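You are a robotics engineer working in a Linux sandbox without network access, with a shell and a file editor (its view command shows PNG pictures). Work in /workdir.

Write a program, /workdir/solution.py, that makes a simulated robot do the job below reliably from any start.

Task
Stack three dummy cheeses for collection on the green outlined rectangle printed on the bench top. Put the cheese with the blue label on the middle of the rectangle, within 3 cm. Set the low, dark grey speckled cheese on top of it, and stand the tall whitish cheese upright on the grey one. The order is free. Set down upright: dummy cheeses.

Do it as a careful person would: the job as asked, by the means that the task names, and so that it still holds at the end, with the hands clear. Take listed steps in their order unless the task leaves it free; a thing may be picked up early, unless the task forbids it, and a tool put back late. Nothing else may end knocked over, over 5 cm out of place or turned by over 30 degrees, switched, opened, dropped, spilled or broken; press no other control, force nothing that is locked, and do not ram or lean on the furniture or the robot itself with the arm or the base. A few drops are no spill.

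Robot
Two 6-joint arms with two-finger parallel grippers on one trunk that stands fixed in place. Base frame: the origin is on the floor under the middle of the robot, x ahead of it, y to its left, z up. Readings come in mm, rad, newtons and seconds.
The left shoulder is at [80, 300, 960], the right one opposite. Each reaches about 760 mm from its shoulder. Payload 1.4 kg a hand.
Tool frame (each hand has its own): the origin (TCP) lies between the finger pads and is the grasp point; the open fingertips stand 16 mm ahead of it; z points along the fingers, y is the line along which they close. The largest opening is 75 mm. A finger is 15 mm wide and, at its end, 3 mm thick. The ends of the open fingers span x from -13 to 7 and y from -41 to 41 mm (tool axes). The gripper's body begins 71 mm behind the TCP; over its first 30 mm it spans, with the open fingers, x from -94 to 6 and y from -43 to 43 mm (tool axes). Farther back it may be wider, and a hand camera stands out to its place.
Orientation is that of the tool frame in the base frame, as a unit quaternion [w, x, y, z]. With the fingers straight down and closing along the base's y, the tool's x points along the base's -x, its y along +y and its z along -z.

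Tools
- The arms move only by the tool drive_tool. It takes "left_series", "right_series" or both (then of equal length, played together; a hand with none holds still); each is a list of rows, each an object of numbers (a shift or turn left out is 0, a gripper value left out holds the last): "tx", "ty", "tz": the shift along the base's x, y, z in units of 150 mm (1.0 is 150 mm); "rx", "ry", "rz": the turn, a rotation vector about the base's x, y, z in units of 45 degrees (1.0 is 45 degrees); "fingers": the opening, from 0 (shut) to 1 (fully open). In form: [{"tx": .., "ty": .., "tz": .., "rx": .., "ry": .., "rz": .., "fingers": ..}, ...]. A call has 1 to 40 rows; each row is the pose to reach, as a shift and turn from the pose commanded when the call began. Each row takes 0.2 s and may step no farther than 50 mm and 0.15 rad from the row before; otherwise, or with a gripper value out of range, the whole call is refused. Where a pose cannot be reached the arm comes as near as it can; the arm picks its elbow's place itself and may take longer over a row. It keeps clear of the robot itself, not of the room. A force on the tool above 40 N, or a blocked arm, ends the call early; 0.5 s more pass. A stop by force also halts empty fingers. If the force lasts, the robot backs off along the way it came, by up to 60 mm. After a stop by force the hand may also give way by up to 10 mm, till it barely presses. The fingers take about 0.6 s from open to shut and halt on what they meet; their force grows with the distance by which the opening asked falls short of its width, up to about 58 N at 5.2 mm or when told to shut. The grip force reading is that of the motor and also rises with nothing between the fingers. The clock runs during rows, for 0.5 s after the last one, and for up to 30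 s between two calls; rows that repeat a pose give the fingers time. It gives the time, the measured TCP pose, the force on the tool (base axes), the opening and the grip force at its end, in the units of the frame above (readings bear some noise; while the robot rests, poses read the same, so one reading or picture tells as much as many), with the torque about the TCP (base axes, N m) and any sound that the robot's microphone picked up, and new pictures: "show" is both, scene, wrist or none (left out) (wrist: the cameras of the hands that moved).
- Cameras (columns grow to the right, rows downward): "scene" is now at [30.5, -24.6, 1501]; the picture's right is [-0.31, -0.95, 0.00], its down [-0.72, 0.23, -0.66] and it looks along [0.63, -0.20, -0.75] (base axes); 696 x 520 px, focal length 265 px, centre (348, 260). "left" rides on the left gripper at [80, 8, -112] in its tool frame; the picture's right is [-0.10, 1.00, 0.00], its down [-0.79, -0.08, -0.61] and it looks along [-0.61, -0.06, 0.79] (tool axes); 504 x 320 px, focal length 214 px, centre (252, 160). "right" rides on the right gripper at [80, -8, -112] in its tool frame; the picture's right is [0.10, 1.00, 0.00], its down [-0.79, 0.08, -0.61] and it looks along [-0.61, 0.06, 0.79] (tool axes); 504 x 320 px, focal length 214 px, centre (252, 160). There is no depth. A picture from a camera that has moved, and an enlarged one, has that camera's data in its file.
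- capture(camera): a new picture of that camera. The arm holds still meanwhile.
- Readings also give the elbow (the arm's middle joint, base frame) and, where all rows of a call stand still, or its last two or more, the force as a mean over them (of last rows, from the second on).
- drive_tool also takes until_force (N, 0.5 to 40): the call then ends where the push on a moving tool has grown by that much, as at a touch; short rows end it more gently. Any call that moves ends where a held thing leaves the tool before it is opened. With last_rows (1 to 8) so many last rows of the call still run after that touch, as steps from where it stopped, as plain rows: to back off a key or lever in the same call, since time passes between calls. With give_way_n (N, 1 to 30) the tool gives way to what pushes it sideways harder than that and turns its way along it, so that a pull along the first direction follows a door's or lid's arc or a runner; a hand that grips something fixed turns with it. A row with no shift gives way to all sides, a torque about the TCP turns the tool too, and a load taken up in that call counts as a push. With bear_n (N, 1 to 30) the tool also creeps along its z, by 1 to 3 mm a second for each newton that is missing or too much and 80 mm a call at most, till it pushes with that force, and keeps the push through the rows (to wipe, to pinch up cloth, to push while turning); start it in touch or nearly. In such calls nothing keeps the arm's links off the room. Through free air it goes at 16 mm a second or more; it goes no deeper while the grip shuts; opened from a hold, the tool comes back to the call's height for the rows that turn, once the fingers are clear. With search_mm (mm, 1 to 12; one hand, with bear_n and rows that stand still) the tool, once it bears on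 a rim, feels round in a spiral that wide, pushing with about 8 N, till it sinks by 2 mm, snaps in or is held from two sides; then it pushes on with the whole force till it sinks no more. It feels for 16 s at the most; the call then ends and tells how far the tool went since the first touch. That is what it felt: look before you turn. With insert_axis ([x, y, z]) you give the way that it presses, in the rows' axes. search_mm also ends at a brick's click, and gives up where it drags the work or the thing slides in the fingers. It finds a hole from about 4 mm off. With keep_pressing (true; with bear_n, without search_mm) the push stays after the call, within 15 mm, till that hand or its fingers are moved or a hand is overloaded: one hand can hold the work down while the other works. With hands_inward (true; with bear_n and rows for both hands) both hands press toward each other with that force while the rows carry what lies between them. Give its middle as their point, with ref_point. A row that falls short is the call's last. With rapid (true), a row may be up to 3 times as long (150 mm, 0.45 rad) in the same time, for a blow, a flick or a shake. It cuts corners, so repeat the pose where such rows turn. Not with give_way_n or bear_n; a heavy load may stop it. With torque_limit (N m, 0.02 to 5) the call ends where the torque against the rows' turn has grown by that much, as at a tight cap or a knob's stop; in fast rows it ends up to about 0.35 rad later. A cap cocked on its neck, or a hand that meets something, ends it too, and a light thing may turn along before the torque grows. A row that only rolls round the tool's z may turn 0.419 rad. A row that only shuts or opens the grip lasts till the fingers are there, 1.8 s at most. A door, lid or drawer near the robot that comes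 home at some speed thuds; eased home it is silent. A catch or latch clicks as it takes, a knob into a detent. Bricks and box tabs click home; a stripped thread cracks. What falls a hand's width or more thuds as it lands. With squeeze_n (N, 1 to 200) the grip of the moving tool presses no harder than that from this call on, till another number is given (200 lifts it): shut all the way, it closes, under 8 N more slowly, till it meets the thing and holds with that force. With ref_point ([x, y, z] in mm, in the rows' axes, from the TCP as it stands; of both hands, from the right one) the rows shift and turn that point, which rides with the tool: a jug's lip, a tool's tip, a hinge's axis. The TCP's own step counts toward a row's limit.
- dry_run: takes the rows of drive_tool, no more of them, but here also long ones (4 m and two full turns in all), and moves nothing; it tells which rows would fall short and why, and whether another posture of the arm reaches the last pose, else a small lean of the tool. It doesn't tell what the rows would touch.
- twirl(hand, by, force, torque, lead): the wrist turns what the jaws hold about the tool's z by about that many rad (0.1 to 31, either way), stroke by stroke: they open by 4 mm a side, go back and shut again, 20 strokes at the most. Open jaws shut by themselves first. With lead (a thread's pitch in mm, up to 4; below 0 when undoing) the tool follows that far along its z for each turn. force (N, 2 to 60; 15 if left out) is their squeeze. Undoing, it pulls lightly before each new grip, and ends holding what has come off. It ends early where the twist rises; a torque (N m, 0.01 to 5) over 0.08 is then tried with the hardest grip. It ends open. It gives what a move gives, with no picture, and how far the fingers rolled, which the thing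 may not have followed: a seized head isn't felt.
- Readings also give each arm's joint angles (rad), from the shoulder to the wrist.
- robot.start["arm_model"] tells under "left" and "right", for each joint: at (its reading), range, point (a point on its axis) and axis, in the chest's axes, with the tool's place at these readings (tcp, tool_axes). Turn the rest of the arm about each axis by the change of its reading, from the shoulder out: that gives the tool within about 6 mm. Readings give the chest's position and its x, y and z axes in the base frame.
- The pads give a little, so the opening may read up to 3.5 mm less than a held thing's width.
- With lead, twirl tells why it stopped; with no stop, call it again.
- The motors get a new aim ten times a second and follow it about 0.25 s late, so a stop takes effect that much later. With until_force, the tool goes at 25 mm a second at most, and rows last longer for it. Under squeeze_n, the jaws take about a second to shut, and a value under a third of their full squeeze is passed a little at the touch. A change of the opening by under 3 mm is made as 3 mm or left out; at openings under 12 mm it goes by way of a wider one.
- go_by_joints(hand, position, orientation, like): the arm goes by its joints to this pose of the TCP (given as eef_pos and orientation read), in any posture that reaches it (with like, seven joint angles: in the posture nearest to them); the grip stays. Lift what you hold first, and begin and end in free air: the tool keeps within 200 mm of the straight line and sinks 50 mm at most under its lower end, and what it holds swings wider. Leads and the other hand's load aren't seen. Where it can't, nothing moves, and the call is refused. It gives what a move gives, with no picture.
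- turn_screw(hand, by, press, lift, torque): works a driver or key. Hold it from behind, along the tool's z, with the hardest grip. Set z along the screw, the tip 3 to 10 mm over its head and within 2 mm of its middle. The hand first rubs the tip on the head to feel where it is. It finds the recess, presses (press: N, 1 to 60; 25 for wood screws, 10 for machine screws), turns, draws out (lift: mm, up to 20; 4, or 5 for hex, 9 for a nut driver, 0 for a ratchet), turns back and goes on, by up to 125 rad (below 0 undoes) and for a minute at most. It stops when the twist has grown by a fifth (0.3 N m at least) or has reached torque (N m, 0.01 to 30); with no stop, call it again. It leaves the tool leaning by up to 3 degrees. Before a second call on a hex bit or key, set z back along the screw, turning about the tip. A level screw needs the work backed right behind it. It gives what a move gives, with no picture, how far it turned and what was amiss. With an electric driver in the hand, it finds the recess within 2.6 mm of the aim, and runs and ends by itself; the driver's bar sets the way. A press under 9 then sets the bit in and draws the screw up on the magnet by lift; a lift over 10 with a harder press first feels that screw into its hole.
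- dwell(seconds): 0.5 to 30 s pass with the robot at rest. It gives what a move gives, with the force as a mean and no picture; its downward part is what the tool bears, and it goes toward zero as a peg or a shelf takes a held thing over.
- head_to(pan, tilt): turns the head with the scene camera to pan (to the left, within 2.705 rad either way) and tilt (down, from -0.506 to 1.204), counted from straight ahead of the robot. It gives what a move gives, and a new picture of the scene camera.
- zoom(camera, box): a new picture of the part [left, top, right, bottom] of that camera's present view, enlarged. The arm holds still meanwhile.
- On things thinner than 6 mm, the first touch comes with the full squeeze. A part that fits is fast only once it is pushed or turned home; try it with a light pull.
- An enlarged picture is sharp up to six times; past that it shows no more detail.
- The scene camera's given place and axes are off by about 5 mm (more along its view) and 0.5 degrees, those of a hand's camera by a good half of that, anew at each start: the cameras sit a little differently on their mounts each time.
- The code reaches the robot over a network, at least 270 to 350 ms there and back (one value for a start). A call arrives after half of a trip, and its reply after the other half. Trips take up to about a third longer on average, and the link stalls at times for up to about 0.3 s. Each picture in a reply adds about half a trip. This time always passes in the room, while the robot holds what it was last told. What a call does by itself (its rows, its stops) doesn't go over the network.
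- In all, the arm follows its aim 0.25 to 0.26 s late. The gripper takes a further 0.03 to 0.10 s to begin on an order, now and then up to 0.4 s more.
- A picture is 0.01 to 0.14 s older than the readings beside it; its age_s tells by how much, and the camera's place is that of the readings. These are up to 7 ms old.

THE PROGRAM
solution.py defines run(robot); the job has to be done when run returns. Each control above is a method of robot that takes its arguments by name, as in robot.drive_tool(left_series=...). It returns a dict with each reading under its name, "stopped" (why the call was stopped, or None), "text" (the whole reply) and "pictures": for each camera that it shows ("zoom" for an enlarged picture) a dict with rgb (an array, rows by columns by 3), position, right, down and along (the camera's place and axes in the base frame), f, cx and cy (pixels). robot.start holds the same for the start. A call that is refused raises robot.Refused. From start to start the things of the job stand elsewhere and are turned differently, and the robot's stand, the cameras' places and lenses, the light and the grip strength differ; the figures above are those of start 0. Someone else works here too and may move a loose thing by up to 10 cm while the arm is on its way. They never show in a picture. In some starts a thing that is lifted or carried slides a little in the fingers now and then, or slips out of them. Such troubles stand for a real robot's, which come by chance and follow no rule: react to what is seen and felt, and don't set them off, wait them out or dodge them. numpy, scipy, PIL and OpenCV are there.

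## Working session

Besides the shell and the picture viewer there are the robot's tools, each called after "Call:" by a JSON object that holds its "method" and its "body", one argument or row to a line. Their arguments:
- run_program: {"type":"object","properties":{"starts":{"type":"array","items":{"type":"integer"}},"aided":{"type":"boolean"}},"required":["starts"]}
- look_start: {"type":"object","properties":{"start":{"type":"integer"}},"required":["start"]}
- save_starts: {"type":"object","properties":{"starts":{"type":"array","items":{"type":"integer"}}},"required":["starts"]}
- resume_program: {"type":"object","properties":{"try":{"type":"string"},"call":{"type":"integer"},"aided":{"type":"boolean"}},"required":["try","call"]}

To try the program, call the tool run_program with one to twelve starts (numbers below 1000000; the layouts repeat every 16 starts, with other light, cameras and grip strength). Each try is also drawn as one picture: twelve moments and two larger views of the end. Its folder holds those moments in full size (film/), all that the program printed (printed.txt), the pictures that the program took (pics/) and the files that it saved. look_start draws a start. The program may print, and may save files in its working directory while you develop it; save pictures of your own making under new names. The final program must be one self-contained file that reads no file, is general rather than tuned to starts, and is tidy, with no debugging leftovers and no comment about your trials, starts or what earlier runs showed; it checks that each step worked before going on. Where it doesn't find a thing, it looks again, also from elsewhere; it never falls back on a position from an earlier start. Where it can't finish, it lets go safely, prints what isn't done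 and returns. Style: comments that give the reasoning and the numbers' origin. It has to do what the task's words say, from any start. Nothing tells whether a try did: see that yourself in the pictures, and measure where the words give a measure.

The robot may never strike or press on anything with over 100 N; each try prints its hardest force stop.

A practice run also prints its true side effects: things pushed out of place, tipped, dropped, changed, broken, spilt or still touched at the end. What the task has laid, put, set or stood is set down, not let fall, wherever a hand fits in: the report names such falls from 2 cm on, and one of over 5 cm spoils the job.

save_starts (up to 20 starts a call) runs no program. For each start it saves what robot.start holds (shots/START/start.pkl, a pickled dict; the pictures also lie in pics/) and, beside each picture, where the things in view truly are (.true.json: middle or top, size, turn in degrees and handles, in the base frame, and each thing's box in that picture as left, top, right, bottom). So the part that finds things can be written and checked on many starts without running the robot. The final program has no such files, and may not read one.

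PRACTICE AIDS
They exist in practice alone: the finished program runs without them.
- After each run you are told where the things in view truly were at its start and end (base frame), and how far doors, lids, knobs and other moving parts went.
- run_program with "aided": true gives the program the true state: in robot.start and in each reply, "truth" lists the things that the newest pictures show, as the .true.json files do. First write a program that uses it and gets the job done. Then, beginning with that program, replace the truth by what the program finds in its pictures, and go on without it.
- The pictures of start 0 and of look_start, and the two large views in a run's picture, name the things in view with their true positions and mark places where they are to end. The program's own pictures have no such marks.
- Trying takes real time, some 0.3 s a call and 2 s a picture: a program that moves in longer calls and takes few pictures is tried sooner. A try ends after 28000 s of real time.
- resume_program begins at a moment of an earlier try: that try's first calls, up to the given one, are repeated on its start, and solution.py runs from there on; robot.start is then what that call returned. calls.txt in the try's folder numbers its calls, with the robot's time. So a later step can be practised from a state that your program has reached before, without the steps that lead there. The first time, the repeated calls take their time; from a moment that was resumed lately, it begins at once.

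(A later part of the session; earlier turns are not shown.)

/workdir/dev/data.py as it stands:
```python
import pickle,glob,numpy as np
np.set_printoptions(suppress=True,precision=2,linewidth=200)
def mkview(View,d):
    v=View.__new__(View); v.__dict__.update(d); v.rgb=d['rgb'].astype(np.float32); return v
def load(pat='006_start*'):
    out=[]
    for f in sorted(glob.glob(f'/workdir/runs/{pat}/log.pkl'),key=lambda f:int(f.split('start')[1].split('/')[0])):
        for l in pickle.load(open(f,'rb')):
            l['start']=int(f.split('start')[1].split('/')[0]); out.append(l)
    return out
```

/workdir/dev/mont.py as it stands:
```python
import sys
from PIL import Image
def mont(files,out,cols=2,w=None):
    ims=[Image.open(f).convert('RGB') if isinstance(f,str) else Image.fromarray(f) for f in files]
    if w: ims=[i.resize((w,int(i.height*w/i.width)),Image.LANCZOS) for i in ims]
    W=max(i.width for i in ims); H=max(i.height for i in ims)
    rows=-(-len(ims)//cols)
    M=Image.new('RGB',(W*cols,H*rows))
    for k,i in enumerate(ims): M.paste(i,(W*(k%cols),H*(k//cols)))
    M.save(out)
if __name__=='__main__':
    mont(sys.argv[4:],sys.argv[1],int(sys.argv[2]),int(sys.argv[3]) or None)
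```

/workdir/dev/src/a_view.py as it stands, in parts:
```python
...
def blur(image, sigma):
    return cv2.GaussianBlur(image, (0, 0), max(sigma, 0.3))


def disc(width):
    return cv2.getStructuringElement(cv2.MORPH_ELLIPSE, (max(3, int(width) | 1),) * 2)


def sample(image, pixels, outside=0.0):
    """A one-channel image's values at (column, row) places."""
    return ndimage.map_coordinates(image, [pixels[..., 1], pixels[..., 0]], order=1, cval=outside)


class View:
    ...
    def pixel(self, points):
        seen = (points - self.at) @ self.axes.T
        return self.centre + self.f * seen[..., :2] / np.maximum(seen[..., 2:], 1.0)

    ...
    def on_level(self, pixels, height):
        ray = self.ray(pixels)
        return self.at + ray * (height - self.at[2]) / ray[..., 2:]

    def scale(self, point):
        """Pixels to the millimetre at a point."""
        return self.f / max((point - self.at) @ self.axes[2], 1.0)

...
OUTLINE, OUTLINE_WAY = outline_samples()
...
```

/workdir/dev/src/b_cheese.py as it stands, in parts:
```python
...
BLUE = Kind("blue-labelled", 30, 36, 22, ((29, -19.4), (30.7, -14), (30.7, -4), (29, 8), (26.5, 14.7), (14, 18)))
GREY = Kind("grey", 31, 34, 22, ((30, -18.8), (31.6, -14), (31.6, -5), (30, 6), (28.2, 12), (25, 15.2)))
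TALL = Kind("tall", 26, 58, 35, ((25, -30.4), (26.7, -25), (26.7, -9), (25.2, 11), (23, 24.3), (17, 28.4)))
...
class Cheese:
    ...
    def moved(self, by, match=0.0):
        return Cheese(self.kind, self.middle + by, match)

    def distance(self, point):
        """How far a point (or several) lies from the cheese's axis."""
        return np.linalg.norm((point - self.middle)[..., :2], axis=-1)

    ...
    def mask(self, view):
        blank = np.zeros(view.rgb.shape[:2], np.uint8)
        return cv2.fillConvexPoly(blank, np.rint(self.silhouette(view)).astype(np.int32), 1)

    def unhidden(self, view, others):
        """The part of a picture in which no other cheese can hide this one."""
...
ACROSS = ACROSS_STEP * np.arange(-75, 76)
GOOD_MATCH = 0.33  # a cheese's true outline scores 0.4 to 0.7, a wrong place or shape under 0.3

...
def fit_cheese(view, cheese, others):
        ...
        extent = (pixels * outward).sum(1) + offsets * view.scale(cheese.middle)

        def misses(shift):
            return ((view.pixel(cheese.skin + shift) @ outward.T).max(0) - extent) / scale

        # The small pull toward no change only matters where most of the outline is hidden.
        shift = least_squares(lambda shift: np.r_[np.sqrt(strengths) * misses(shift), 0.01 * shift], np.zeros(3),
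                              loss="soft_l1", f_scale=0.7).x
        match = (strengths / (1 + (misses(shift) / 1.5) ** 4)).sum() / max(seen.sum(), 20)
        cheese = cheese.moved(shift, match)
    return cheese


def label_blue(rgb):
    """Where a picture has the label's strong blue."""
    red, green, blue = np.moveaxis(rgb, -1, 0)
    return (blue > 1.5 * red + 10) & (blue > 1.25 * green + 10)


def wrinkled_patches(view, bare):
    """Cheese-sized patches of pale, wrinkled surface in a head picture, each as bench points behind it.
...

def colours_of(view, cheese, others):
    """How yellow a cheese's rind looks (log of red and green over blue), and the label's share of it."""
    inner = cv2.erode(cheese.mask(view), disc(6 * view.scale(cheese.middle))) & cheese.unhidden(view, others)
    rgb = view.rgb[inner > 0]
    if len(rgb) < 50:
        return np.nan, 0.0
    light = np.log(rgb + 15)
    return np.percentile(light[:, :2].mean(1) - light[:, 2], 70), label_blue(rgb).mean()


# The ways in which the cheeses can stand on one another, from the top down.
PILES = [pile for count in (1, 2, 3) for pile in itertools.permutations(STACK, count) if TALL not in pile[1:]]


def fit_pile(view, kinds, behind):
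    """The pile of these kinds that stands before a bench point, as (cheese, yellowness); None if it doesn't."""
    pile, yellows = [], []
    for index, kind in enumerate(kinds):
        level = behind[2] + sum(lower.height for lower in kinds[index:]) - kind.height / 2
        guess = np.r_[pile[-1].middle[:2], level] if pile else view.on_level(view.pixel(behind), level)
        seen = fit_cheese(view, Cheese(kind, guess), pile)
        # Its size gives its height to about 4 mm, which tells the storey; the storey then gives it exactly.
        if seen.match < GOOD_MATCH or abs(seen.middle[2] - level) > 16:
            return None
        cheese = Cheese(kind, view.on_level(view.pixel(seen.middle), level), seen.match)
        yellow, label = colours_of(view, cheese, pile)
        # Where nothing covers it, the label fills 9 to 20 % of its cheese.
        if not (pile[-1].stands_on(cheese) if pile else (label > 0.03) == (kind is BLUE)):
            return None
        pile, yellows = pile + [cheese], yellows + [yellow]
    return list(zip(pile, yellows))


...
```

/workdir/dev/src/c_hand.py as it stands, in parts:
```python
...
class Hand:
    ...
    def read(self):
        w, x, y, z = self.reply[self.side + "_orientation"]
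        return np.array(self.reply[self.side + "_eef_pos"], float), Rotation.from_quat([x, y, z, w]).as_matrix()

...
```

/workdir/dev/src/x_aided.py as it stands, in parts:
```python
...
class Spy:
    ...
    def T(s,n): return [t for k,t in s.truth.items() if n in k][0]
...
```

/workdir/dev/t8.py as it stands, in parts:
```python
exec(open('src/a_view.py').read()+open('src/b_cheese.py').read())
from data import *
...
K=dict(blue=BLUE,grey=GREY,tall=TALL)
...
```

```bash
cd /workdir/dev && cat > t11.py <<'E'
from t8 import *
ims=[]; N={v:k for k,v in K.items()}
for l in L:
    if l['tag'] not in('wide','group'): continue
    v=mkview(View,l['view']); A,m=l['mark']; bare=m+.7*OUTLINE@A.T
    if l['tag']=='group':
        g=blur(np.abs(cv2.Laplacian(blur(v.rgb.mean(-1),1),-1)),6)+1000*(v.rgb.min(-1)<np.percentile(v.rgb.min(-1),55)); r,c=np.nonzero(g<np.percentile(g,25)); bare=v.on_level(np.c_[c,r][::500],m[2])
    P=wrinkled_patches(v,bare)
    if l['tag']=='wide':
        im=v.rgb.astype(np.uint8).copy()
        for p in P:
            for u in v.pixel(p): cv2.circle(im,tuple(np.rint(u).astype(int).tolist()),3,(255,0,255),-1)
        ims.append(im); continue
    S=set()
    for p in P:
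        for b in p:
            for kinds in PILES:
                pile=fit_pile(v,kinds,b)
                if pile and max(np.linalg.norm(c.middle-l['true'][N[c.kind]]) for c,y in pile)>8 and kinds!=(TALL,BLUE,GREY):
                    S.add(' '.join(f"{N[c.kind]} {((c.middle-m)/10).round()*10} q{c.match:.2f} y{y:.2f}" for c,y in pile))
    for s in S: print(l['start'],s)
mont(ims[:6],'../pics/a.png',3,600)
E
python3 t11.py
```

```text
0 grey [250. 310.  20.] q0.58 y0.27
0 tall [250. 300.  30.] q0.44 y0.27
0 tall [220. 140.  30.] q0.38 y0.09
0 grey [10.  0. 20.] q0.34 y0.25
0 grey [ 0.  0. 20.] q0.36 y0.25
0 tall [-10.  10.  60.] q0.34 y0.08 grey [ 0.  0. 20.] q0.41 y0.27
0 grey [240. 300.  20.] q0.36 y0.27
0 tall [-10.  10.  60.] q0.35 y0.08 blue [ 0.  0. 20.] q0.42 y0.27
0 tall [ 0. 10. 30.] q0.33 y0.24
0 grey [ 90. -10.  20.] q0.37 y0.12
0 tall [-0. 10. 30.] q0.34 y0.25
0 grey [120. -20.  20.] q0.49 y0.12
0 grey [ 0.  0. 20.] q0.38 y0.25
0 grey [ 0.  0. 20.] q0.39 y0.25
0 tall [100. -10.  30.] q0.43 y0.12
0 grey [ 0.  0. 20.] q0.40 y0.25
0 tall [210. 140.  30.] q0.40 y0.09
0 tall [ 80. -10.  30.] q0.34 y0.12
0 tall [10. 10. 60.] q0.37 y0.10 grey [ 0.  0. 20.] q0.44 y0.28
0 tall [-0. 10. 30.] q0.33 y0.24
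0 grey [120. -20.  20.] q0.48 y0.12
1 tall [-90. 180.  30.] q0.36 y0.07
2 grey [210.   0.  20.] q0.56 y0.08
2 tall [-90. 170.  30.] q0.40 y0.06
2 tall [-10.  10.  60.] q0.33 y0.07 blue [ 0.  0. 20.] q0.44 y0.27
2 grey [250. 300.  20.] q0.45 y0.25
2 tall [30.  0. 30.] q0.37 y0.07
2 tall [210. 130.  30.] q0.38 y0.07
2 tall [260. 300.  30.] q0.36 y0.24
2 tall [ 30. -10.  30.] q0.35 y0.06
2 grey [260. 300.  20.] q0.49 y0.25
2 tall [100. -20.  30.] q0.37 y0.12
2 tall [ 40. -10.  30.] q0.33 y0.07
2 grey [10.  0. 20.] q0.41 y0.24
2 grey [ 80. -10.  50.] q0.41 y0.11 blue [ 90. -20.  20.] q0.58 y0.10
2 tall [ 90. -20.  60.] q0.37 y0.15 blue [ 90. -20.  20.] q0.54 y0.10
2 grey [ 90. -20.  20.] q0.40 y0.11
2 grey [10.  0. 20.] q0.40 y0.24
2 tall [10. 10. 60.] q0.35 y0.08 blue [ 0.  0. 20.] q0.55 y0.27
2 grey [130. -30.  20.] q0.58 y0.11
2 grey [10.  0. 20.] q0.37 y0.24
2 tall [ 40. -10.  30.] q0.34 y0.07
2 tall [ 0.  0. 60.] q0.34 y0.07 blue [ 0.  0. 20.] q0.56 y0.27
2 grey [10.  0. 20.] q0.42 y0.24
2 tall [ 0. -0. 30.] q0.38 y0.20
3 tall [-70. 130.  30.] q0.35 y0.05
3 grey [-60. 140.  50.] q0.35 y0.22 blue [-80. 150.  20.] q0.61 y0.05
3 tall [-90. 150.  30.] q0.34 y0.05
3 grey [-60. 140.  50.] q0.34 y0.22 blue [-80. 150.  20.] q0.57 y0.05
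3 tall [-40. 130.  30.] q0.37 y0.21
3 grey [-20. 270.  20.] q0.36 y0.10
3 tall [-100.  140.   30.] q0.35 y0.04
3 grey [170. 250.  50.] q0.48 y0.06 blue [190. 250.  20.] q0.39 y0.07
3 tall [-90. 140.  30.] q0.38 y0.04
3 tall [190.  20.  30.] q0.45 y0.33
3 grey [210.  10.  20.] q0.58 y0.13
3 grey [-20. 270.  20.] q0.34 y0.10
3 tall [-90. 150.  30.] q0.35 y0.04
3 tall [30.  0. 30.] q0.33 y0.05
3 grey [240. 300.  20.] q0.35 y0.24
3 tall [-10.  10.  70.] q0.37 y0.05 blue [10.  0. 20.] q0.46 y0.26
3 tall [240. 290.  30.] q0.37 y0.24
3 tall [-10.  10.  60.] q0.37 y0.05 grey [10.  0. 20.] q0.48 y0.26
3 tall [ 30. -10.  30.] q0.38 y0.05
3 grey [260. 300.  20.] q0.49 y0.25
3 grey [20.  0. 50.] q0.33 y0.08 blue [10.  0. 20.] q0.55 y0.25
3 tall [40. -0. 30.] q0.35 y0.08
3 tall [ 0.  0. 70.] q0.39 y0.07 blue [10.  0. 20.] q0.55 y0.26
3 grey [ 90. -20.  20.] q0.33 y0.09
3 grey [10.  0. 20.] q0.38 y0.23
3 grey [10.  0. 20.] q0.36 y0.23
3 tall [40. -0. 30.] q0.33 y0.08
3 grey [ 90. -20.  20.] q0.36 y0.09
3 tall [40.  0. 30.] q0.35 y0.08
3 grey [120. -30.  20.] q0.59 y0.10
3 tall [ 40. -10.  30.] q0.34 y0.07
3 grey [10.  0. 20.] q0.37 y0.23
3 tall [ 0. 10. 70.] q0.36 y0.08 blue [10.  0. 20.] q0.53 y0.25
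3 tall [ 0. 10. 70.] q0.35 y0.08 blue [10.  0. 20.] q0.54 y0.25
3 grey [120. -30.  20.] q0.58 y0.10
4 tall [-90. 160.  30.] q0.34 y0.07
5 tall [-100.  140.   30.] q0.33 y0.15
6 tall [-50. 160.  30.] q0.35 y0.12
6 tall [200. 260.  30.] q0.35 y0.11
6 tall [210. 140.  30.] q0.34 y0.15
6 tall [250. 300.  30.] q0.44 y0.29
6 tall [-20.  10.  60.] q0.38 y0.13 blue [ 0. -0. 20.] q0.44 y0.32
6 tall [210. 140.  30.] q0.38 y0.15
6 grey [250. 300.  20.] q0.46 y0.30
6 grey [260. 300.  20.] q0.55 y0.30
6 grey [ 80. -30.  20.] q0.36 y0.16
6 tall [ 40. -20.  30.] q0.36 y0.13
6 tall [250.  50.  30.] q0.42 y0.36
6 tall [ 40. -20.  30.] q0.37 y0.13
6 grey [110. -40.  20.] q0.57 y0.16
6 grey [110. -40.  20.] q0.51 y0.16
6 tall [-0. 10. 60.] q0.35 y0.14 blue [ 0. -0. 20.] q0.50 y0.32
6 tall [ 70. -30.  30.] q0.39 y0.15
6 tall [ 90. -30.  30.] q0.40 y0.16
7 tall [-40. 130.  30.] q0.35 y0.25
7 grey [-20. 130.  20.] q0.35 y0.27
7 tall [-40. 130.  30.] q0.35 y0.25
7 grey [-20. 130.  20.] q0.35 y0.27
7 tall [190. 250.  30.] q0.39 y0.10
7 tall [-100.  150.   30.] q0.35 y0.12
7 grey [210.  10.  20.] q0.55 y0.48
7 grey [ 0.  0. 20.] q0.36 y0.28
7 tall [-20.  10.  60.] q0.36 y0.13 blue [ 0.  0. 20.] q0.40 y0.33
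7 grey [260. 300.  20.] q0.54 y0.32
7 tall [20. -0. 30.] q0.33 y0.12
7 grey [10.  0. 20.] q0.39 y0.27
7 tall [260. 300.  30.] q0.46 y0.31
7 grey [ 0.  0. 20.] q0.33 y0.28
7 grey [210. 250.  20.] q0.48 y0.09
7 grey [10.  0. 20.] q0.37 y0.27
7 grey [ 0.  0. 20.] q0.34 y0.27
7 grey [10.  0. 20.] q0.35 y0.27
7 grey [ 0.  0. 20.] q0.38 y0.28
7 tall [10. 10. 60.] q0.68 y0.18 grey [ 0.  0. 20.] q0.56 y0.33
7 grey [  50. -110.   20.] q0.56 y0.13
7 grey [  50. -110.   20.] q0.57 y0.13
7 grey [  50. -110.   20.] q0.59 y0.13
7 grey [ 0.  0. 20.] q0.48 y0.30
7 grey [ 0.  0. 20.] q0.46 y0.30
7 grey [10.  0. 50.] q0.34 y0.18 blue [ 0.  0. 20.] q0.55 y0.33
7 tall [10. 10. 60.] q0.68 y0.18 grey [ 0.  0. 20.] q0.57 y0.33
7 grey [  50. -110.   20.] q0.58 y0.13
7 grey [ 0.  0. 20.] q0.45 y0.30
7 grey [ 0.  0. 20.] q0.47 y0.30
7 tall [  30. -110.   60.] q0.70 y0.20 grey [  50. -110.   20.] q0.56 y0.16
7 tall [  80. -120.   30.] q0.45 y0.20
7 tall [  30. -110.   60.] q0.71 y0.20 blue [  50. -100.   20.] q0.51 y0.17
7 grey [  50. -110.   20.] q0.43 y0.19
7 tall [  30. -110.   60.] q0.70 y0.20 blue [  50. -100.   20.] q0.51 y0.17
7 tall [  30. -110.   60.] q0.70 y0.20 grey [  50. -110.   20.] q0.59 y0.16
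7 grey [  50. -110.   20.] q0.48 y0.20
7 grey [  50. -110.   20.] q0.47 y0.20
8 grey [-30. 290.  20.] q0.33 y0.11
8 tall [-90. 170.  30.] q0.43 y0.08
8 tall [-90. 170.  30.] q0.39 y0.07
9 tall [-80. 130.  30.] q0.35 y0.08
9 tall [-80. 130.  30.] q0.34 y0.08
9 grey [250. 300.  20.] q0.43 y0.26
9 tall [250. 300.  30.] q0.49 y0.26
9 grey [260. 300.  20.] q0.56 y0.27
9 tall [30. 10. 30.] q0.40 y0.08
9 tall [ 0. -0. 30.] q0.34 y0.21
9 grey [10.  0. 20.] q0.34 y0.25
9 grey [10.  0. 20.] q0.37 y0.25
9 tall [-10.  10.  70.] q0.35 y0.08 blue [10.  0. 20.] q0.47 y0.27
9 tall [30. 10. 30.] q0.39 y0.08
9 grey [10.  0. 20.] q0.35 y0.25
9 tall [200. 290.  30.] q0.33 y0.24
9 grey [10.  0. 20.] q0.40 y0.25
9 tall [ 0. -0. 30.] q0.39 y0.22
9 grey [100. -20.  20.] q0.46 y0.12
9 grey [130. -30.  20.] q0.52 y0.13
9 grey [130. -30.  20.] q0.54 y0.13
9 grey [10.  0. 20.] q0.41 y0.25
9 grey [10.  0. 20.] q0.42 y0.25
9 grey [ 90. -10.  50.] q0.35 y0.13 blue [100. -20.  20.] q0.62 y0.12
9 tall [ 90. -20.  30.] q0.39 y0.12
10 tall [-80. 160.  30.] q0.35 y0.12
10 tall [-80. 160.  30.] q0.34 y0.12
10 tall [200.  20.  30.] q0.52 y0.25
10 grey [260. 300.  20.] q0.59 y0.31
10 tall [260. 300.  30.] q0.47 y0.30
10 tall [-10.  10.  60.] q0.39 y0.13 blue [ 0. -0. 20.] q0.48 y0.32
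10 grey [260. 300.  20.] q0.60 y0.31
10 tall [-10.  10.  60.] q0.38 y0.13 grey [ 0. -0. 20.] q0.47 y0.31
10 tall [-10.  10.  60.] q0.38 y0.13 blue [ 0. -0. 20.] q0.47 y0.31
10 tall [-10.  10.  60.] q0.39 y0.13 grey [ 0. -0. 20.] q0.48 y0.31
10 grey [ 0. -0. 20.] q0.40 y0.28
10 tall [-10.  10.  60.] q0.39 y0.13 blue [ 0. -0. 20.] q0.48 y0.31
10 grey [10. -0. 20.] q0.34 y0.28
10 tall [-10.   0.  60.] q0.37 y0.13 grey [ 0. -0. 20.] q0.48 y0.31
10 grey [ 0. -0. 20.] q0.39 y0.28
10 grey [ 0. -0. 20.] q0.45 y0.28
10 tall [40.  0. 30.] q0.40 y0.15
10 tall [ 30.  -0. 100.] q0.39 y0.17 grey [10. -0. 50.] q0.59 y0.12 blue [ 0. -0. 20.] q0.56 y0.33
10 grey [120. -10.  20.] q0.48 y0.17
10 grey [ 0. -0. 20.] q0.43 y0.28
10 tall [ 80. -10.  30.] q0.34 y0.16
10 grey [120. -10.  20.] q0.50 y0.17
10 grey [ 90. -10.  20.] q0.40 y0.16
10 tall [100. -10.  30.] q0.40 y0.17
10 tall [ 90. -10.  30.] q0.40 y0.16
14 tall [ 30. 160.  30.] q0.37 y0.07
14 tall [ 30. 160.  30.] q0.41 y0.07
14 grey [10.  0. 20.] q0.37 y0.15
14 tall [ 0.  0. 30.] q0.43 y0.14
14 tall [-0. 10. 60.] q0.35 y0.10 blue [10.  0. 20.] q0.51 y0.18
14 grey [10.  0. 20.] q0.41 y0.15
14 tall [-0. 10. 60.] q0.33 y0.09 blue [ 0.  0. 20.] q0.51 y0.20
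14 tall [30.  0. 30.] q0.38 y0.04
14 grey [10.  0. 20.] q0.44 y0.15
14 grey [100. -30.  20.] q0.54 y0.13
14 grey [ 80. -20.  20.] q0.45 y0.07
14 grey [ 80. -20.  20.] q0.44 y0.07
14 tall [ 30. -10.  30.] q0.35 y-0.00
14 grey [10.  0. 20.] q0.40 y0.14
15 grey [-20. 250.  20.] q0.33 y0.13
15 tall [-100.  170.   30.] q0.35 y0.08
15 grey [200.  10.  20.] q0.57 y0.46
15 tall [180.  10.  30.] q0.43 y0.44
15 tall [30.  0. 30.] q0.39 y0.09
15 grey [ 0.  0. 20.] q0.36 y0.25
15 grey [240. 300.  20.] q0.56 y0.27
15 tall [-10.  10.  60.] q0.41 y0.09 blue [10.  0. 20.] q0.44 y0.28
15 tall [200. 130.  30.] q0.37 y0.11
15 tall [ 30. -10.  30.] q0.35 y0.08
15 tall [ 30. -10.  30.] q0.36 y0.09
15 grey [10.  0. 20.] q0.37 y0.25
15 grey [10.  0. 20.] q0.41 y0.25
15 tall [ 0. -0. 30.] q0.35 y0.23
15 tall [-20.   0.  60.] q0.37 y0.09 blue [10.  0. 20.] q0.50 y0.30
15 tall [-10.   0.  60.] q0.34 y0.09 grey [10.  0. 20.] q0.52 y0.29
```

```bash
cd /workdir/dev && cat > t12.py <<'E'
from t8 import *
import pickle
N={v:k for k,v in K.items()}; rows=[]; ims=[]
def wr(view,scale,s=1.5):
    down,right=np.gradient(scale*np.log(blur(view.rgb.mean(-1),0.6*scale)+15))
    xx,yy,xy=(blur(p,s*scale) for p in (right*right,down*down,right*down))
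    return np.sqrt(np.maximum((xx+yy)/2-np.hypot((xx-yy)/2,xy),0))
for l in L:
    if l['tag']=='wide':
        v=mkview(View,l['view']); A,m=l['mark']; bp=v.pixel(m+.7*OUTLINE@A.T); ref=np.log(np.array([np.median(sample(v.rgb[...,c],bp)) for c in range(3)])+15)
    if l['tag']!='group': continue
    v=mkview(View,l['view']); A,m=l['mark']; sc=v.scale(m)
    w=wr(v,sc); tone=np.log(blur(v.rgb,sc)+15)-ref
    green=(tone[...,1]-tone[...,0])>.15
    rind=((w>.007)&(np.ptp(tone,axis=-1)<.45)&~(cv2.dilate(green.astype(np.uint8),disc(6*sc))>0))|label_blue(v.rgb)
    if l['start'] in(3,4,5,8,14) : ims.append(np.where(rind[...,None],v.rgb,v.rgb*[.3,.3,.8]).astype(np.uint8))
mont(ims[:1]+ims[3:8]+ims[-2:],'../pics/b.png',4,460)
E
python3 t12.py
```

```text
(no output)
```

View /workdir/pics/a.png

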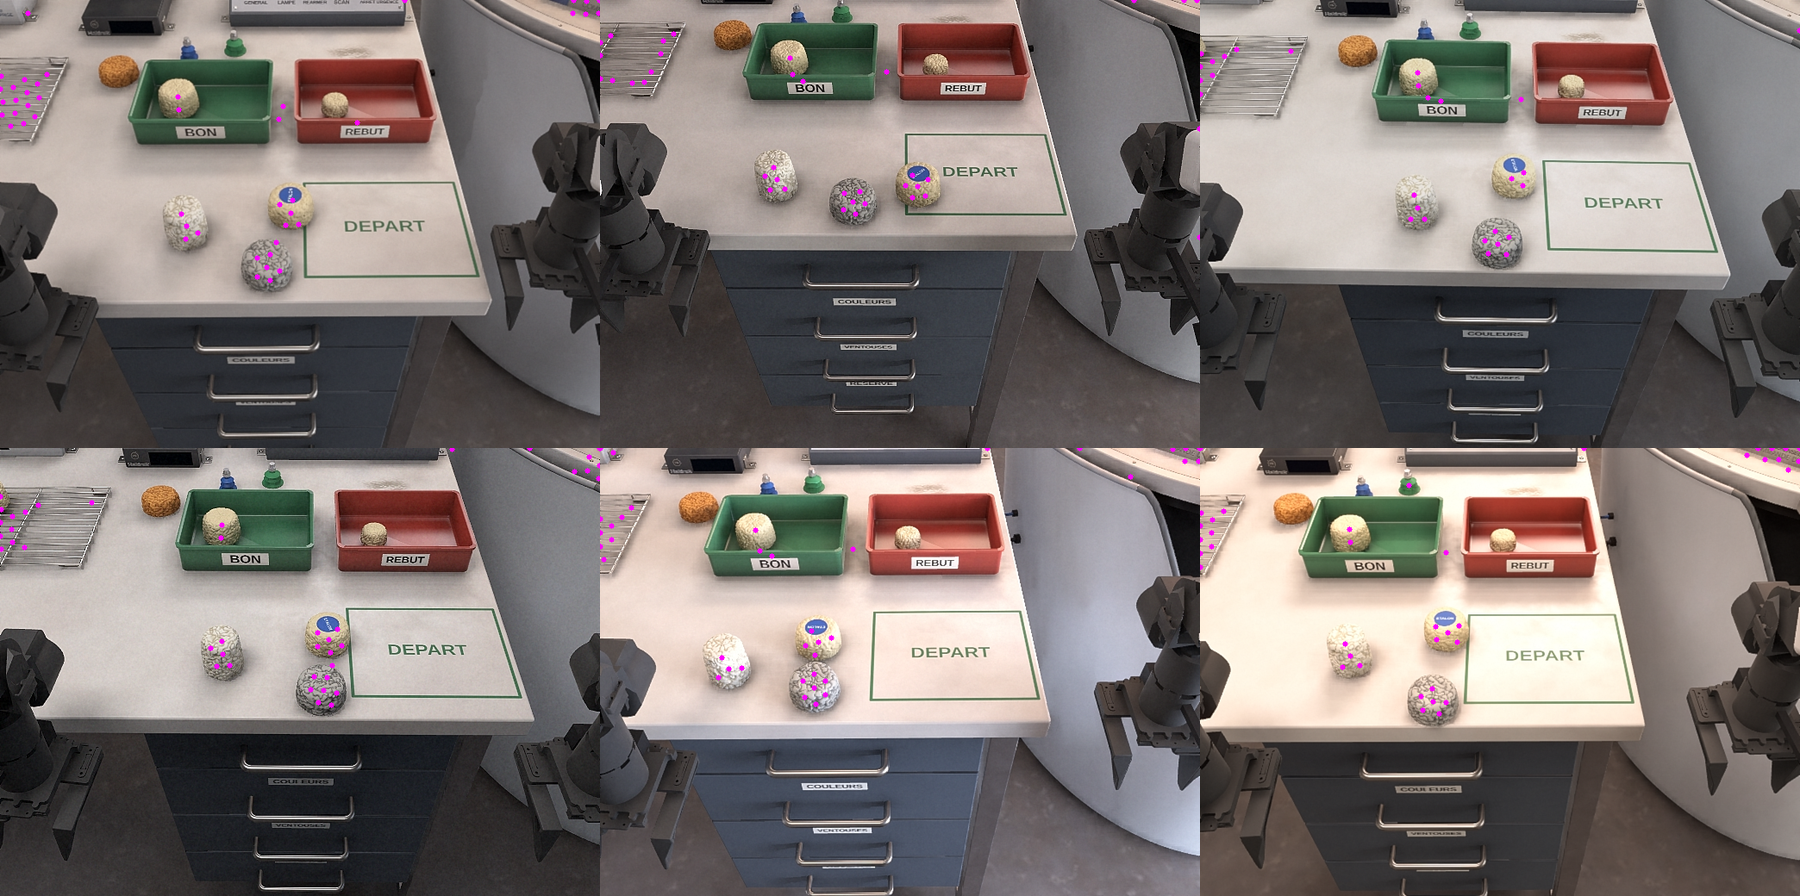

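View /workdir/pics/b.png

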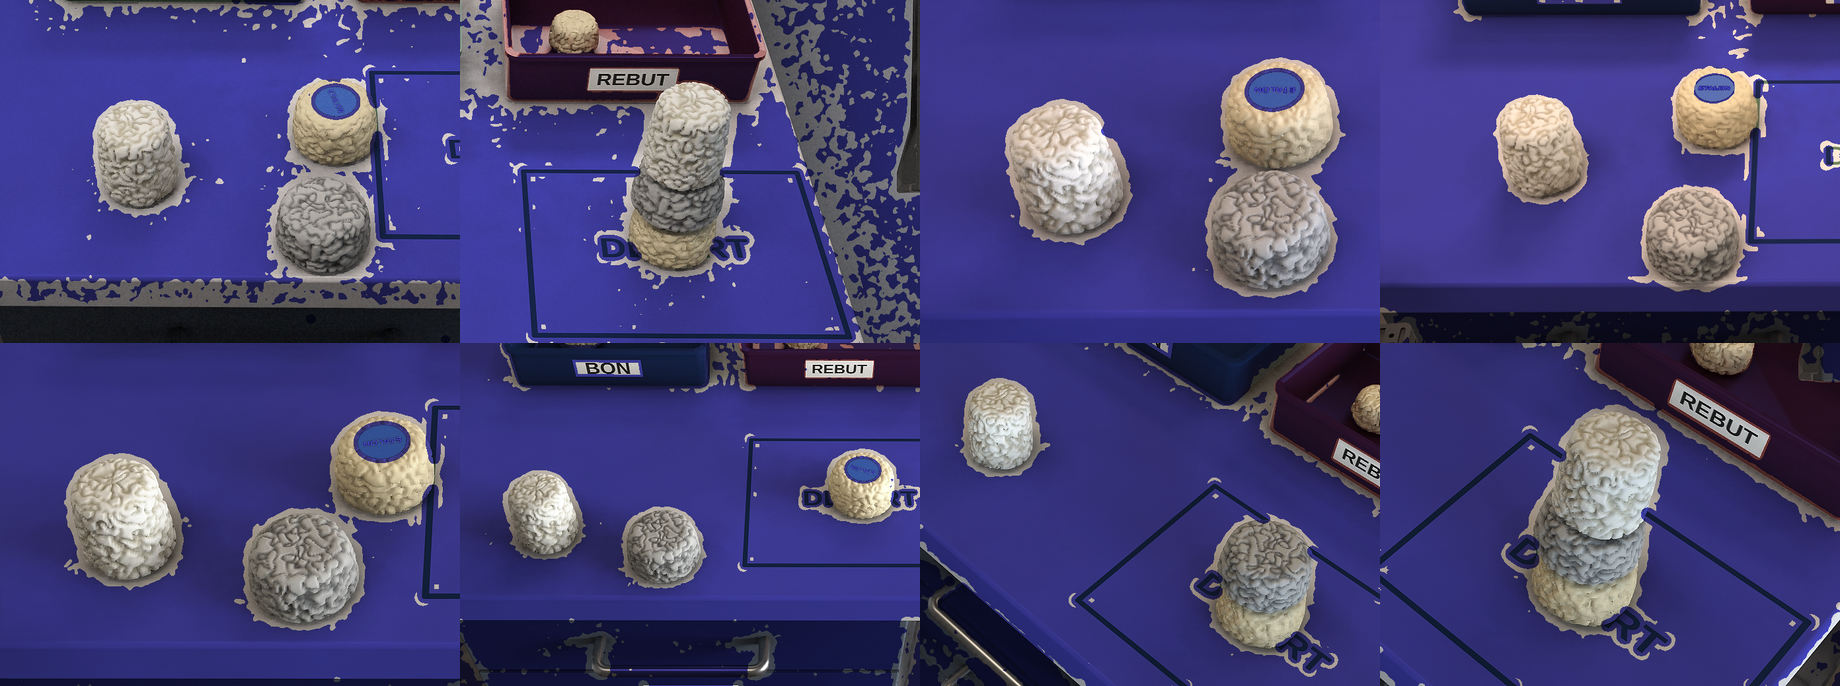

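```bash
cd /workdir/dev && python3 - <<'E'
s=open('src/b_cheese.py').read()
s=s.replace('''        match = (strengths / (1 + (misses(shift) / 1.5) ** 4)).sum() / max(seen.sum(), 20)
        cheese = cheese.moved(shift, match)
    return cheese
''','''        borne_out = (strengths / (1 + (misses(shift) / 1.5) ** 4))[seen]
        if len(borne_out) < 20:
            return cheese.moved(0.0)
        # A wrong shape can follow most of an outline, so the weakest fifth counts as much as the whole.
        weakest = ndimage.uniform_filter1d(borne_out, 13, mode="wrap").min()
        cheese = cheese.moved(shift, (borne_out.mean() + weakest) / 2)
    return cheese
''')
s=s.replace("GOOD_MATCH = 0.33 ","GOOD_MATCH = 0.27 ")
a=s.index("def colours_of"); b=s.index("# The ways in which")
s=s[:a]+'''def colours_of(view, cheese, others):
    """A cheese's yellowness (log of red and green over blue), and its shares of label and of other strong colour."""
    inner = cv2.erode(cheese.mask(view), disc(4 * view.scale(cheese.middle))) & cheese.unhidden(view, others)
    rgb = view.rgb[inner > 0]
    if len(rgb) < 50:
        return 0.0, 0.0, 1.0
    red, green, blue = np.log(rgb + 15).T
    label = label_blue(rgb)
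    return np.percentile((red + green) / 2 - blue, 70), label.mean(), np.mean(
        ~label & (np.abs(red - green - np.median(red - green)) > 0.17))


'''+s[b:]
s=s.replace('''        yellow, label = colours_of(view, cheese, pile)
''','''        yellow, label, foreign = colours_of(view, cheese, pile)
''').replace("        if not (pile[-1].stands_on","        if foreign > 0.06 or not (pile[-1].stands_on")
open('src/b_cheese.py','w').write(s)
E
cat > t11.py <<'E'
from t8 import *
N={v:k for k,v in K.items()}; T=collections.defaultdict(list); F=collections.defaultdict(list)
for l in L:
    if l['tag']!='group': continue
    v=mkview(View,l['view']); A,m=l['mark']
    g=blur(np.abs(cv2.Laplacian(blur(v.rgb.mean(-1),1),-1)),6)+1000*(v.rgb.min(-1)<np.percentile(v.rgb.min(-1),55)); r,c=np.nonzero(g<np.percentile(g,25)); bare=v.on_level(np.c_[c,r][::500],m[2])
    best={}
    for p in wrinkled_patches(v,bare):
        for b in p:
            for kinds in PILES:
                pile=fit_pile(v,kinds,b); key=''.join(k.name[0] for k in kinds)
                if not pile: continue
                q=min(c.match for c,y in pile)
                if max(np.linalg.norm(c.middle-l['true'][N[c.kind]]) for c,y in pile)>12: F[key,'far' if pile[0][0].distance(m)>190 and pile[0][0].middle[0]-m[0]>150 else ''].append(q)
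                else: best[key]=max(best.get(key,(0,)),(q,max(colours_of(v,c,[o for o,_ in pile[:i]])[2] for i,(c,y) in enumerate(pile))))
    for k,q in best.items(): T[k].append(q)
for k,q in T.items(): q=np.array(q); print('true',k,len(q),np.percentile(q[:,0],[0,10,50]),'foreign',q[:,1].max().round(3))
for k,q in F.items(): print('false',k,len(q),np.percentile(q,[50,90,100]))
E
python3 t11.py; python3 t8.py | awk '/minq/{print $1,$2,$3,$NF}' | tr '\n' ' '
```

```text
true b 27 [0.41 0.43 0.48] foreign 0.021
true t 36 [0.37 0.41 0.45] foreign 0.001
true g 28 [0.27 0.38 0.48] foreign 0.0
true gb 17 [0.29 0.33 0.39] foreign 0.001
true tgb 7 [0.39 0.4  0.47] foreign 0.0
true tb 1 [0.47 0.47 0.47] foreign 0.0
true tg 2 [0.36 0.37 0.41] foreign 0.001
false ('g', 'far') 8 [0.45 0.52 0.52]
false ('t', 'far') 6 [0.36 0.4  0.41]
false ('g', '') 55 [0.32 0.39 0.43]
false ('t', '') 19 [0.29 0.32 0.33]
false ('tbg', '') 7 [0.4  0.5  0.51]
false ('tb', '') 7 [0.31 0.38 0.38]
false ('tg', '') 5 [0.47 0.48 0.48]
('after', 'blue', '') 0.36 ('after', 'blue', 'covered') 0.38 ('after', 'grey', 'covered') 0.4 ('after', 'grey', 'up') 0.37 ('after', 'tall', '') 0.35 ('after', 'tall', 'up') 0.37 ('down', 'blue', '') 0.28 ('down', 'grey', 'up') 0.31 ('down', 'tall', 'up') 0.32 ('grip', 'blue', '') 0.24 ('grip', 'grey', '') 0.33 ('grip', 'tall', '') 0.4 ('group', 'blue', '') 0.4 ('group', 'blue', 'covered') 0.34 ('group', 'grey', '') 0.34 ('group', 'grey', 'covered') 0.39 ('group', 'grey', 'up') 0.37 ('group', 'tall', '') 0.37 ('group', 'tall', 'up') 0.52 ('lift', 'blue', '') 0.39 ('lift', 'grey', '') 0.22 ('lift', 'tall', '') 0.47 ('lift', 'tall', 'up') 0.37 ('near', 'blue', '') 0.36 ('near', 'grey', '') 0.38 ('near', 'tall', '') 0.25 ('near', 'tall', 'up') 0.56 ('open', 'blue', '') 0.2 ('open',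 'grey', 'up') 0.24 ('open', 'tall', 'up') 0.39 ('over', 'blue', '') 0.32 ('over', 'blue', 'covered') 0.37 ('over', 'grey', 'covered') 0.43 ('over', 'grey', 'up') 0.29 ('over', 'tall', '') 0.42 ('over', 'tall', 'up') 0.42 ('pre', 'blue', '') 0.34 ('pre', 'grey', '') 0.35 ('pre', 'tall', '') 0.39 ('pre', 'tall', 'up') 0.52 
```

```bash
cd /workdir/dev && grep -rhoi ".\{120\}commanded pose is now.\{40\}" ../runs/*/printed.txt ../runs/*/calls.txt ../runs/*/*.txt 2>/dev/null | sort | uniq | head -5; head -12 ../runs/006_start4/calls.txt | cut -c1-220; tail -5 ../runs/006_start4/calls.txt | cut -c1-300; cat ../runs/006_start4/printed.txt | cut -c1-400; cat ../runs/006_start3/notes.txt | cut -c1-170 | sed -n 3,24p
```

```text
1 1.3 s head_to
2 2.0 s zoom
3 4.0 s zoom
4 4.6 s zoom
5 6.2 s drive_tool
6 6.6 s capture
7 9.1 s drive_tool
8 9.5 s capture
9 11.6 s drive_tool
10 12.1 s capture
11 12.9 s zoom
12 15.3 s drive_tool
27 37.7 s drive_tool
28 38.8 s drive_tool
29 39.2 s zoom
30 42.2 s drive_tool
31 45.0 s dwell
STOP stopped in row 5 (left hand): the held thing left the tool; the commanded pose is now the measured one
trouble the left hand ended 112 mm from its goal (stopped in row 5 (left hand): the held thing left the tool; the commanded pose is now the measured one)
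right True [ 399.94 -213.4  1105.54    0.25    0.58] twist [-1.8  2.  -2. ] drift [-3.7 -8.4 -1.9] mount [-2.25 -0.25 -1.75]
left False [ 414.87  -31.49 1091.54   -0.75    0.63] twist [0. 0. 0.] drift [0. 0. 0.] mount [4.   1.   3.25]
direct True
blue right [577.82 -36.54 952.54   0.47   0.7 ] [ 564.68 -171.43  952.54    0.25    0.7 ]
  pre blue rel [ 64.7   3.5 -82.6] tilt 0 open 75.1 [-4.8, -3.1, -3.0] trim [0. 0. 0.]
  near blue rel [ 27.6   0.8 -40.9] tilt 0 open 75.1 [2.3, 0.4, 1.2] trim [ 2.1  2.9 -0.4]
  lift blue rel [-2.5 -7.5 -6. ] tilt 1 open 57.4 [-10.7, -6.1, -4.4] trim [ 2.1  2.9 -0.4]
  over blue rel [-2.6 -2.6 -6.5] tilt 2 open 57.4 [0.2, 0.8, -0.1] trim [ 2.1  2.9 -0.4]
  stage 9 [ 1.6 -1.3  8.1]
  stage 4 [-1.3 -1.3  2.4]
  down [ 7.1  2.6 -0.3] None
  after blue rel [ 63.7  -1.4 -79.7] tilt 0 open 75.1 [1.8, 0.6, -1.2] trim [2.4 0.3 0. ]
  result [ 7.   2.9 18. ]
direct True
grey right [484.91 -25.75 952.54   0.57   0.8 ] [ 571.7  -168.49  988.54    0.25    0.8 ]
  pre grey rel [ 74.    2.6 -75.6] tilt 0 open 75.1 [-2.7, -2.6, -0.8] trim [0. 0. 0.]
  near grey rel [ 32.7   1.2 -36.2] tilt 0 open 75.1 [-3.1, -2.9, -2.4] trim [1.9 2.6 0.7]
  lift grey rel [-2.4 -8.2 -7.3] tilt 2 open 58.8 [-4.1, -2.3, -3.7] trim [1.9 2.6 0.7]
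  over grey rel [-2.2 -2.3 -6.9] tilt 1 open 58.8 [0.3, 0.3, 1.4] trim [1.9 2.6 0.7]
  stage 9 [ 2.4 -2.5 -0.6]
  stage 4 [-0.9 -1.  -3.8]
  down [4.3 1.8 0. ] None
```

```bash
cd /workdir && grep -il "reach\|short" runs/*/printed.txt | head; grep -ih "reach\|short" runs/*/printed.txt | cut -c1-420 | head -4
```

```text
(no output)
```

```bash
cd /workdir && grep -h "^left\|^right" runs/00[56]*/notes.txt | cut -c1-150; ls runs/006_start3/pics | head -30 | tr '\n' ' '
```

```text
right True [ 3.66000e+02 -1.74500e+02  1.10376e+03  3.90000e-01  5.80000e-01] twist [0.2 0.4 2.2] drift [ 4.7  3.9 -0.8] mount [ 1.75  2.   -3.75]
left True [ 3.95980e+02  2.67000e+00  1.10376e+03 -7.20000e-01  5.80000e-01] twist [-3.5  0.6  5.4] drift [8.9 5.5 0.7] mount [-0.   1.5  2. ]
right True [ 4.63760e+02 -1.67310e+02  1.09555e+03  3.20000e-01  5.80000e-01] twist [ 1.8  1.6 -0.5] drift [  8.7  -2.  -11.4] mount [ 4.5  1.5 -2. ]
left True [ 4.59910e+02  6.94000e+00  1.08155e+03 -6.30000e-01  6.30000e-01] twist [ 0.9 -3.6 -1. ] drift [-0.6 -6.2  6. ] mount [ 1.5  1.  10. ]
right True [ 458.8  -166.95 1106.96    0.32    0.58] twist [2.4 2.2 0.8] drift [ 2.8 -0.4 -1.1] mount [ 1.5   0.75 -0.75]
left True [ 451.07   11.51 1090.96   -0.64    0.64] twist [-1.3 -2.9  1.9] drift [-0.5 -3.8 10.6] mount [1.5  4.25 1.5 ]
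right True [ 413.2  -138.63 1101.58    0.43    0.58] twist [ 1.5 -1.7  1.6] drift [0.1 0.5 2.3] mount [ 2.25 -1.   -2.25]
left True [ 430.17   31.77 1101.58   -0.63    0.58] twist [-1.2  1.6 -0. ] drift [ 2.6  1.9 -6.5] mount [ 4.   -1.25 -3.75]
right True [ 272.12 -219.03 1098.1     0.36    0.58] twist [ 0.8  3.2 -3.1] drift [  6.9  -2.6 -12.8] mount [-3.   -1.75  2.75]
left True [ 324.    -26.26 1098.1    -0.89    0.58] twist [0.7 0.4 0.8] drift [ 4.6  4.1 -7.9] mount [ 0.5 -1.   1. ]
right True [ 455.97 -168.34 1106.43    0.32    0.58] twist [ 2.3  0.3 -1.8] drift [ 0.3 -0.7  2.8] mount [-0.25 -5.5  -2.  ]
left True [ 452.82    7.68 1092.43   -0.64    0.63] twist [-2.4  2.5  6. ] drift [ 3.6  4.4 -3.3] mount [-3.   -1.75  3.75]
right True [ 396.48 -210.03 1107.47    0.26    0.58] twist [ 0.1  1.7 -0.4] drift [-6.9 -2.3  0.5] mount [-3.25  1.25  5.25]
left True [ 414.32  -29.85 1095.47   -0.75    0.62] twist [-2.  -0.3 -1.5] drift [-6.8 -0.7  3.6] mount [-5.25 -0.75 -0.  ]
right True [ 399.94 -213.4  1105.54    0.25    0.58] twist [-1.8  2.  -2. ] drift [-3.7 -8.4 -1.9] mount [-2.25 -0.25 -1.75]
left False [ 414.87  -31.49 1091.54   -0.75    0.63] twist [0. 0. 0.] drift [0. 0. 0.] mount [4.   1.   3.25]
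right True [ 405.85 -139.5  1106.37    0.43    0.58] twist [0.4 0.6 0.6] drift [-6.1 -5.3  0.9] mount [-2.    2.25  7.  ]
left True [ 423.13   32.82 1106.37   -0.63    0.58] twist [-2.8  1.1  2. ] drift [-4.8 -1.5 -0.1] mount [ 1.25 -0.    4.75]
right True [ 403.44 -133.77 1103.96    0.45    0.58] twist [ 0.7 -1.4 -2. ] drift [-10.9   6.4   4.3] mount [-2.5  -6.75  3.75]
left True [ 418.8    40.03 1103.96   -0.63    0.58] twist [ 0.2  1.1 -3.2] drift [-11.4   6.9  -2.7] mount [-1.75  1.    1.  ]
right True [ 400.64 -216.26 1116.63    0.24    0.58] twist [ 2.6  0.6 -7.2] drift [ -1.5 -10.4   9.6] mount [-4.75 -1.    0.75]
left True [ 412.76  -31.79 1100.63   -0.75    0.64] twist [-1.   0.7 -1.5] drift [-0.3 -9.1 10.8] mount [ 1.75  1.75 -0.25]
right True [ 463.76 -167.31 1095.55    0.32    0.58] twist [ 1.7  1.6 -0.5] drift [  8.8  -2.  -11.4] mount [ 4.5  1.5 -2. ]
left True [ 459.91    6.94 1081.55   -0.63    0.63] twist [ 0.9 -3.6 -1. ] drift [-1.2 -5.   0.1] mount [-2.75  0.75  6.  ]
right True [ 421.24 -129.33 1096.49    0.44    0.58] twist [-2.4  4.   2.1] drift [  7.1   2.7 -16.8] mount [-0.25  1.    4.  ]
left True [ 435.2    40.1  1096.49   -0.61    0.58] twist [ 0.9 -0.7  0.2] drift [ 6.1  8.5 -6. ] mount [1.75 1.25 0.75]
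right True [ 395.73 -210.05 1105.72    0.26    0.58] twist [ 1.  -2.1 -1.7] drift [-8.   2.5  8.1] mount [-3.25 -1.    0.75]
left False [ 413.65  -29.68 1093.72   -0.75    0.62] twist [0. 0. 0.] drift [0. 0. 0.] mount [-0.5   0.25  6.  ]
000_left.json 000_left.png 000_right.json 000_right.png 000_scene.json 000_scene.png 001_scene.json 001_scene.png 002_zoom.json 002_zoom.png 003_zoom.json 003_zoom.png 004_zoom.json 004_zoom.png 006_right.json 006_right.png 009_right.json 009_right.png 011_right.json 011_right.png 012_zoom.json 012_zoom.png 016_left.json 016_left.png 018_left.json 018_left.png 021_left.json 021_left.png 022_zoom.json 022_zoom.png 
```

```bash
cd /workdir && python3 dev/mont.py pics/a.png 3 0 runs/006_start3/pics/021_left.png runs/006_start3/pics/022_zoom.png runs/006_start9/pics/022_zoom.png runs/006_start2/pics/022_zoom.png runs/006_start8/pics/022_zoom.png runs/006_start3/pics/012_zoom.png && echo ok
```

```text
Traceback (most recent call last):
  File "/workdir/dev/mont.py", line 12, in <module>
    mont(sys.argv[4:],sys.argv[1],int(sys.argv[2]),int(sys.argv[3]) or None)
    ~~~~^^^^^^^^^^^^^^^^^^^^^^^^^^^^^^^^^^^^^^^^^^^^^^^^^^^^^^^^^^^^^^^^^^^^
  File "/workdir/dev/mont.py", line 4, in mont
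    ims=[Image.open(f).convert('RGB') if isinstance(f,str) else Image.fromarray(f) for f in files]
         ~~~~~~~~~~^^^
FileNotFoundError: [Errno 2] No such file or directory: 'runs/006_start8/pics/022_zoom.png'
```

```bash
cd /workdir && python3 dev/mont.py pics/a.png 3 0 runs/006_start3/pics/021_left.png runs/006_start3/pics/022_zoom.png runs/006_start9/pics/022_zoom.png runs/006_start2/pics/022_zoom.png runs/006_start6/pics/022_zoom.png runs/006_start3/pics/012_zoom.png && echo ok
```

```text
ok
```

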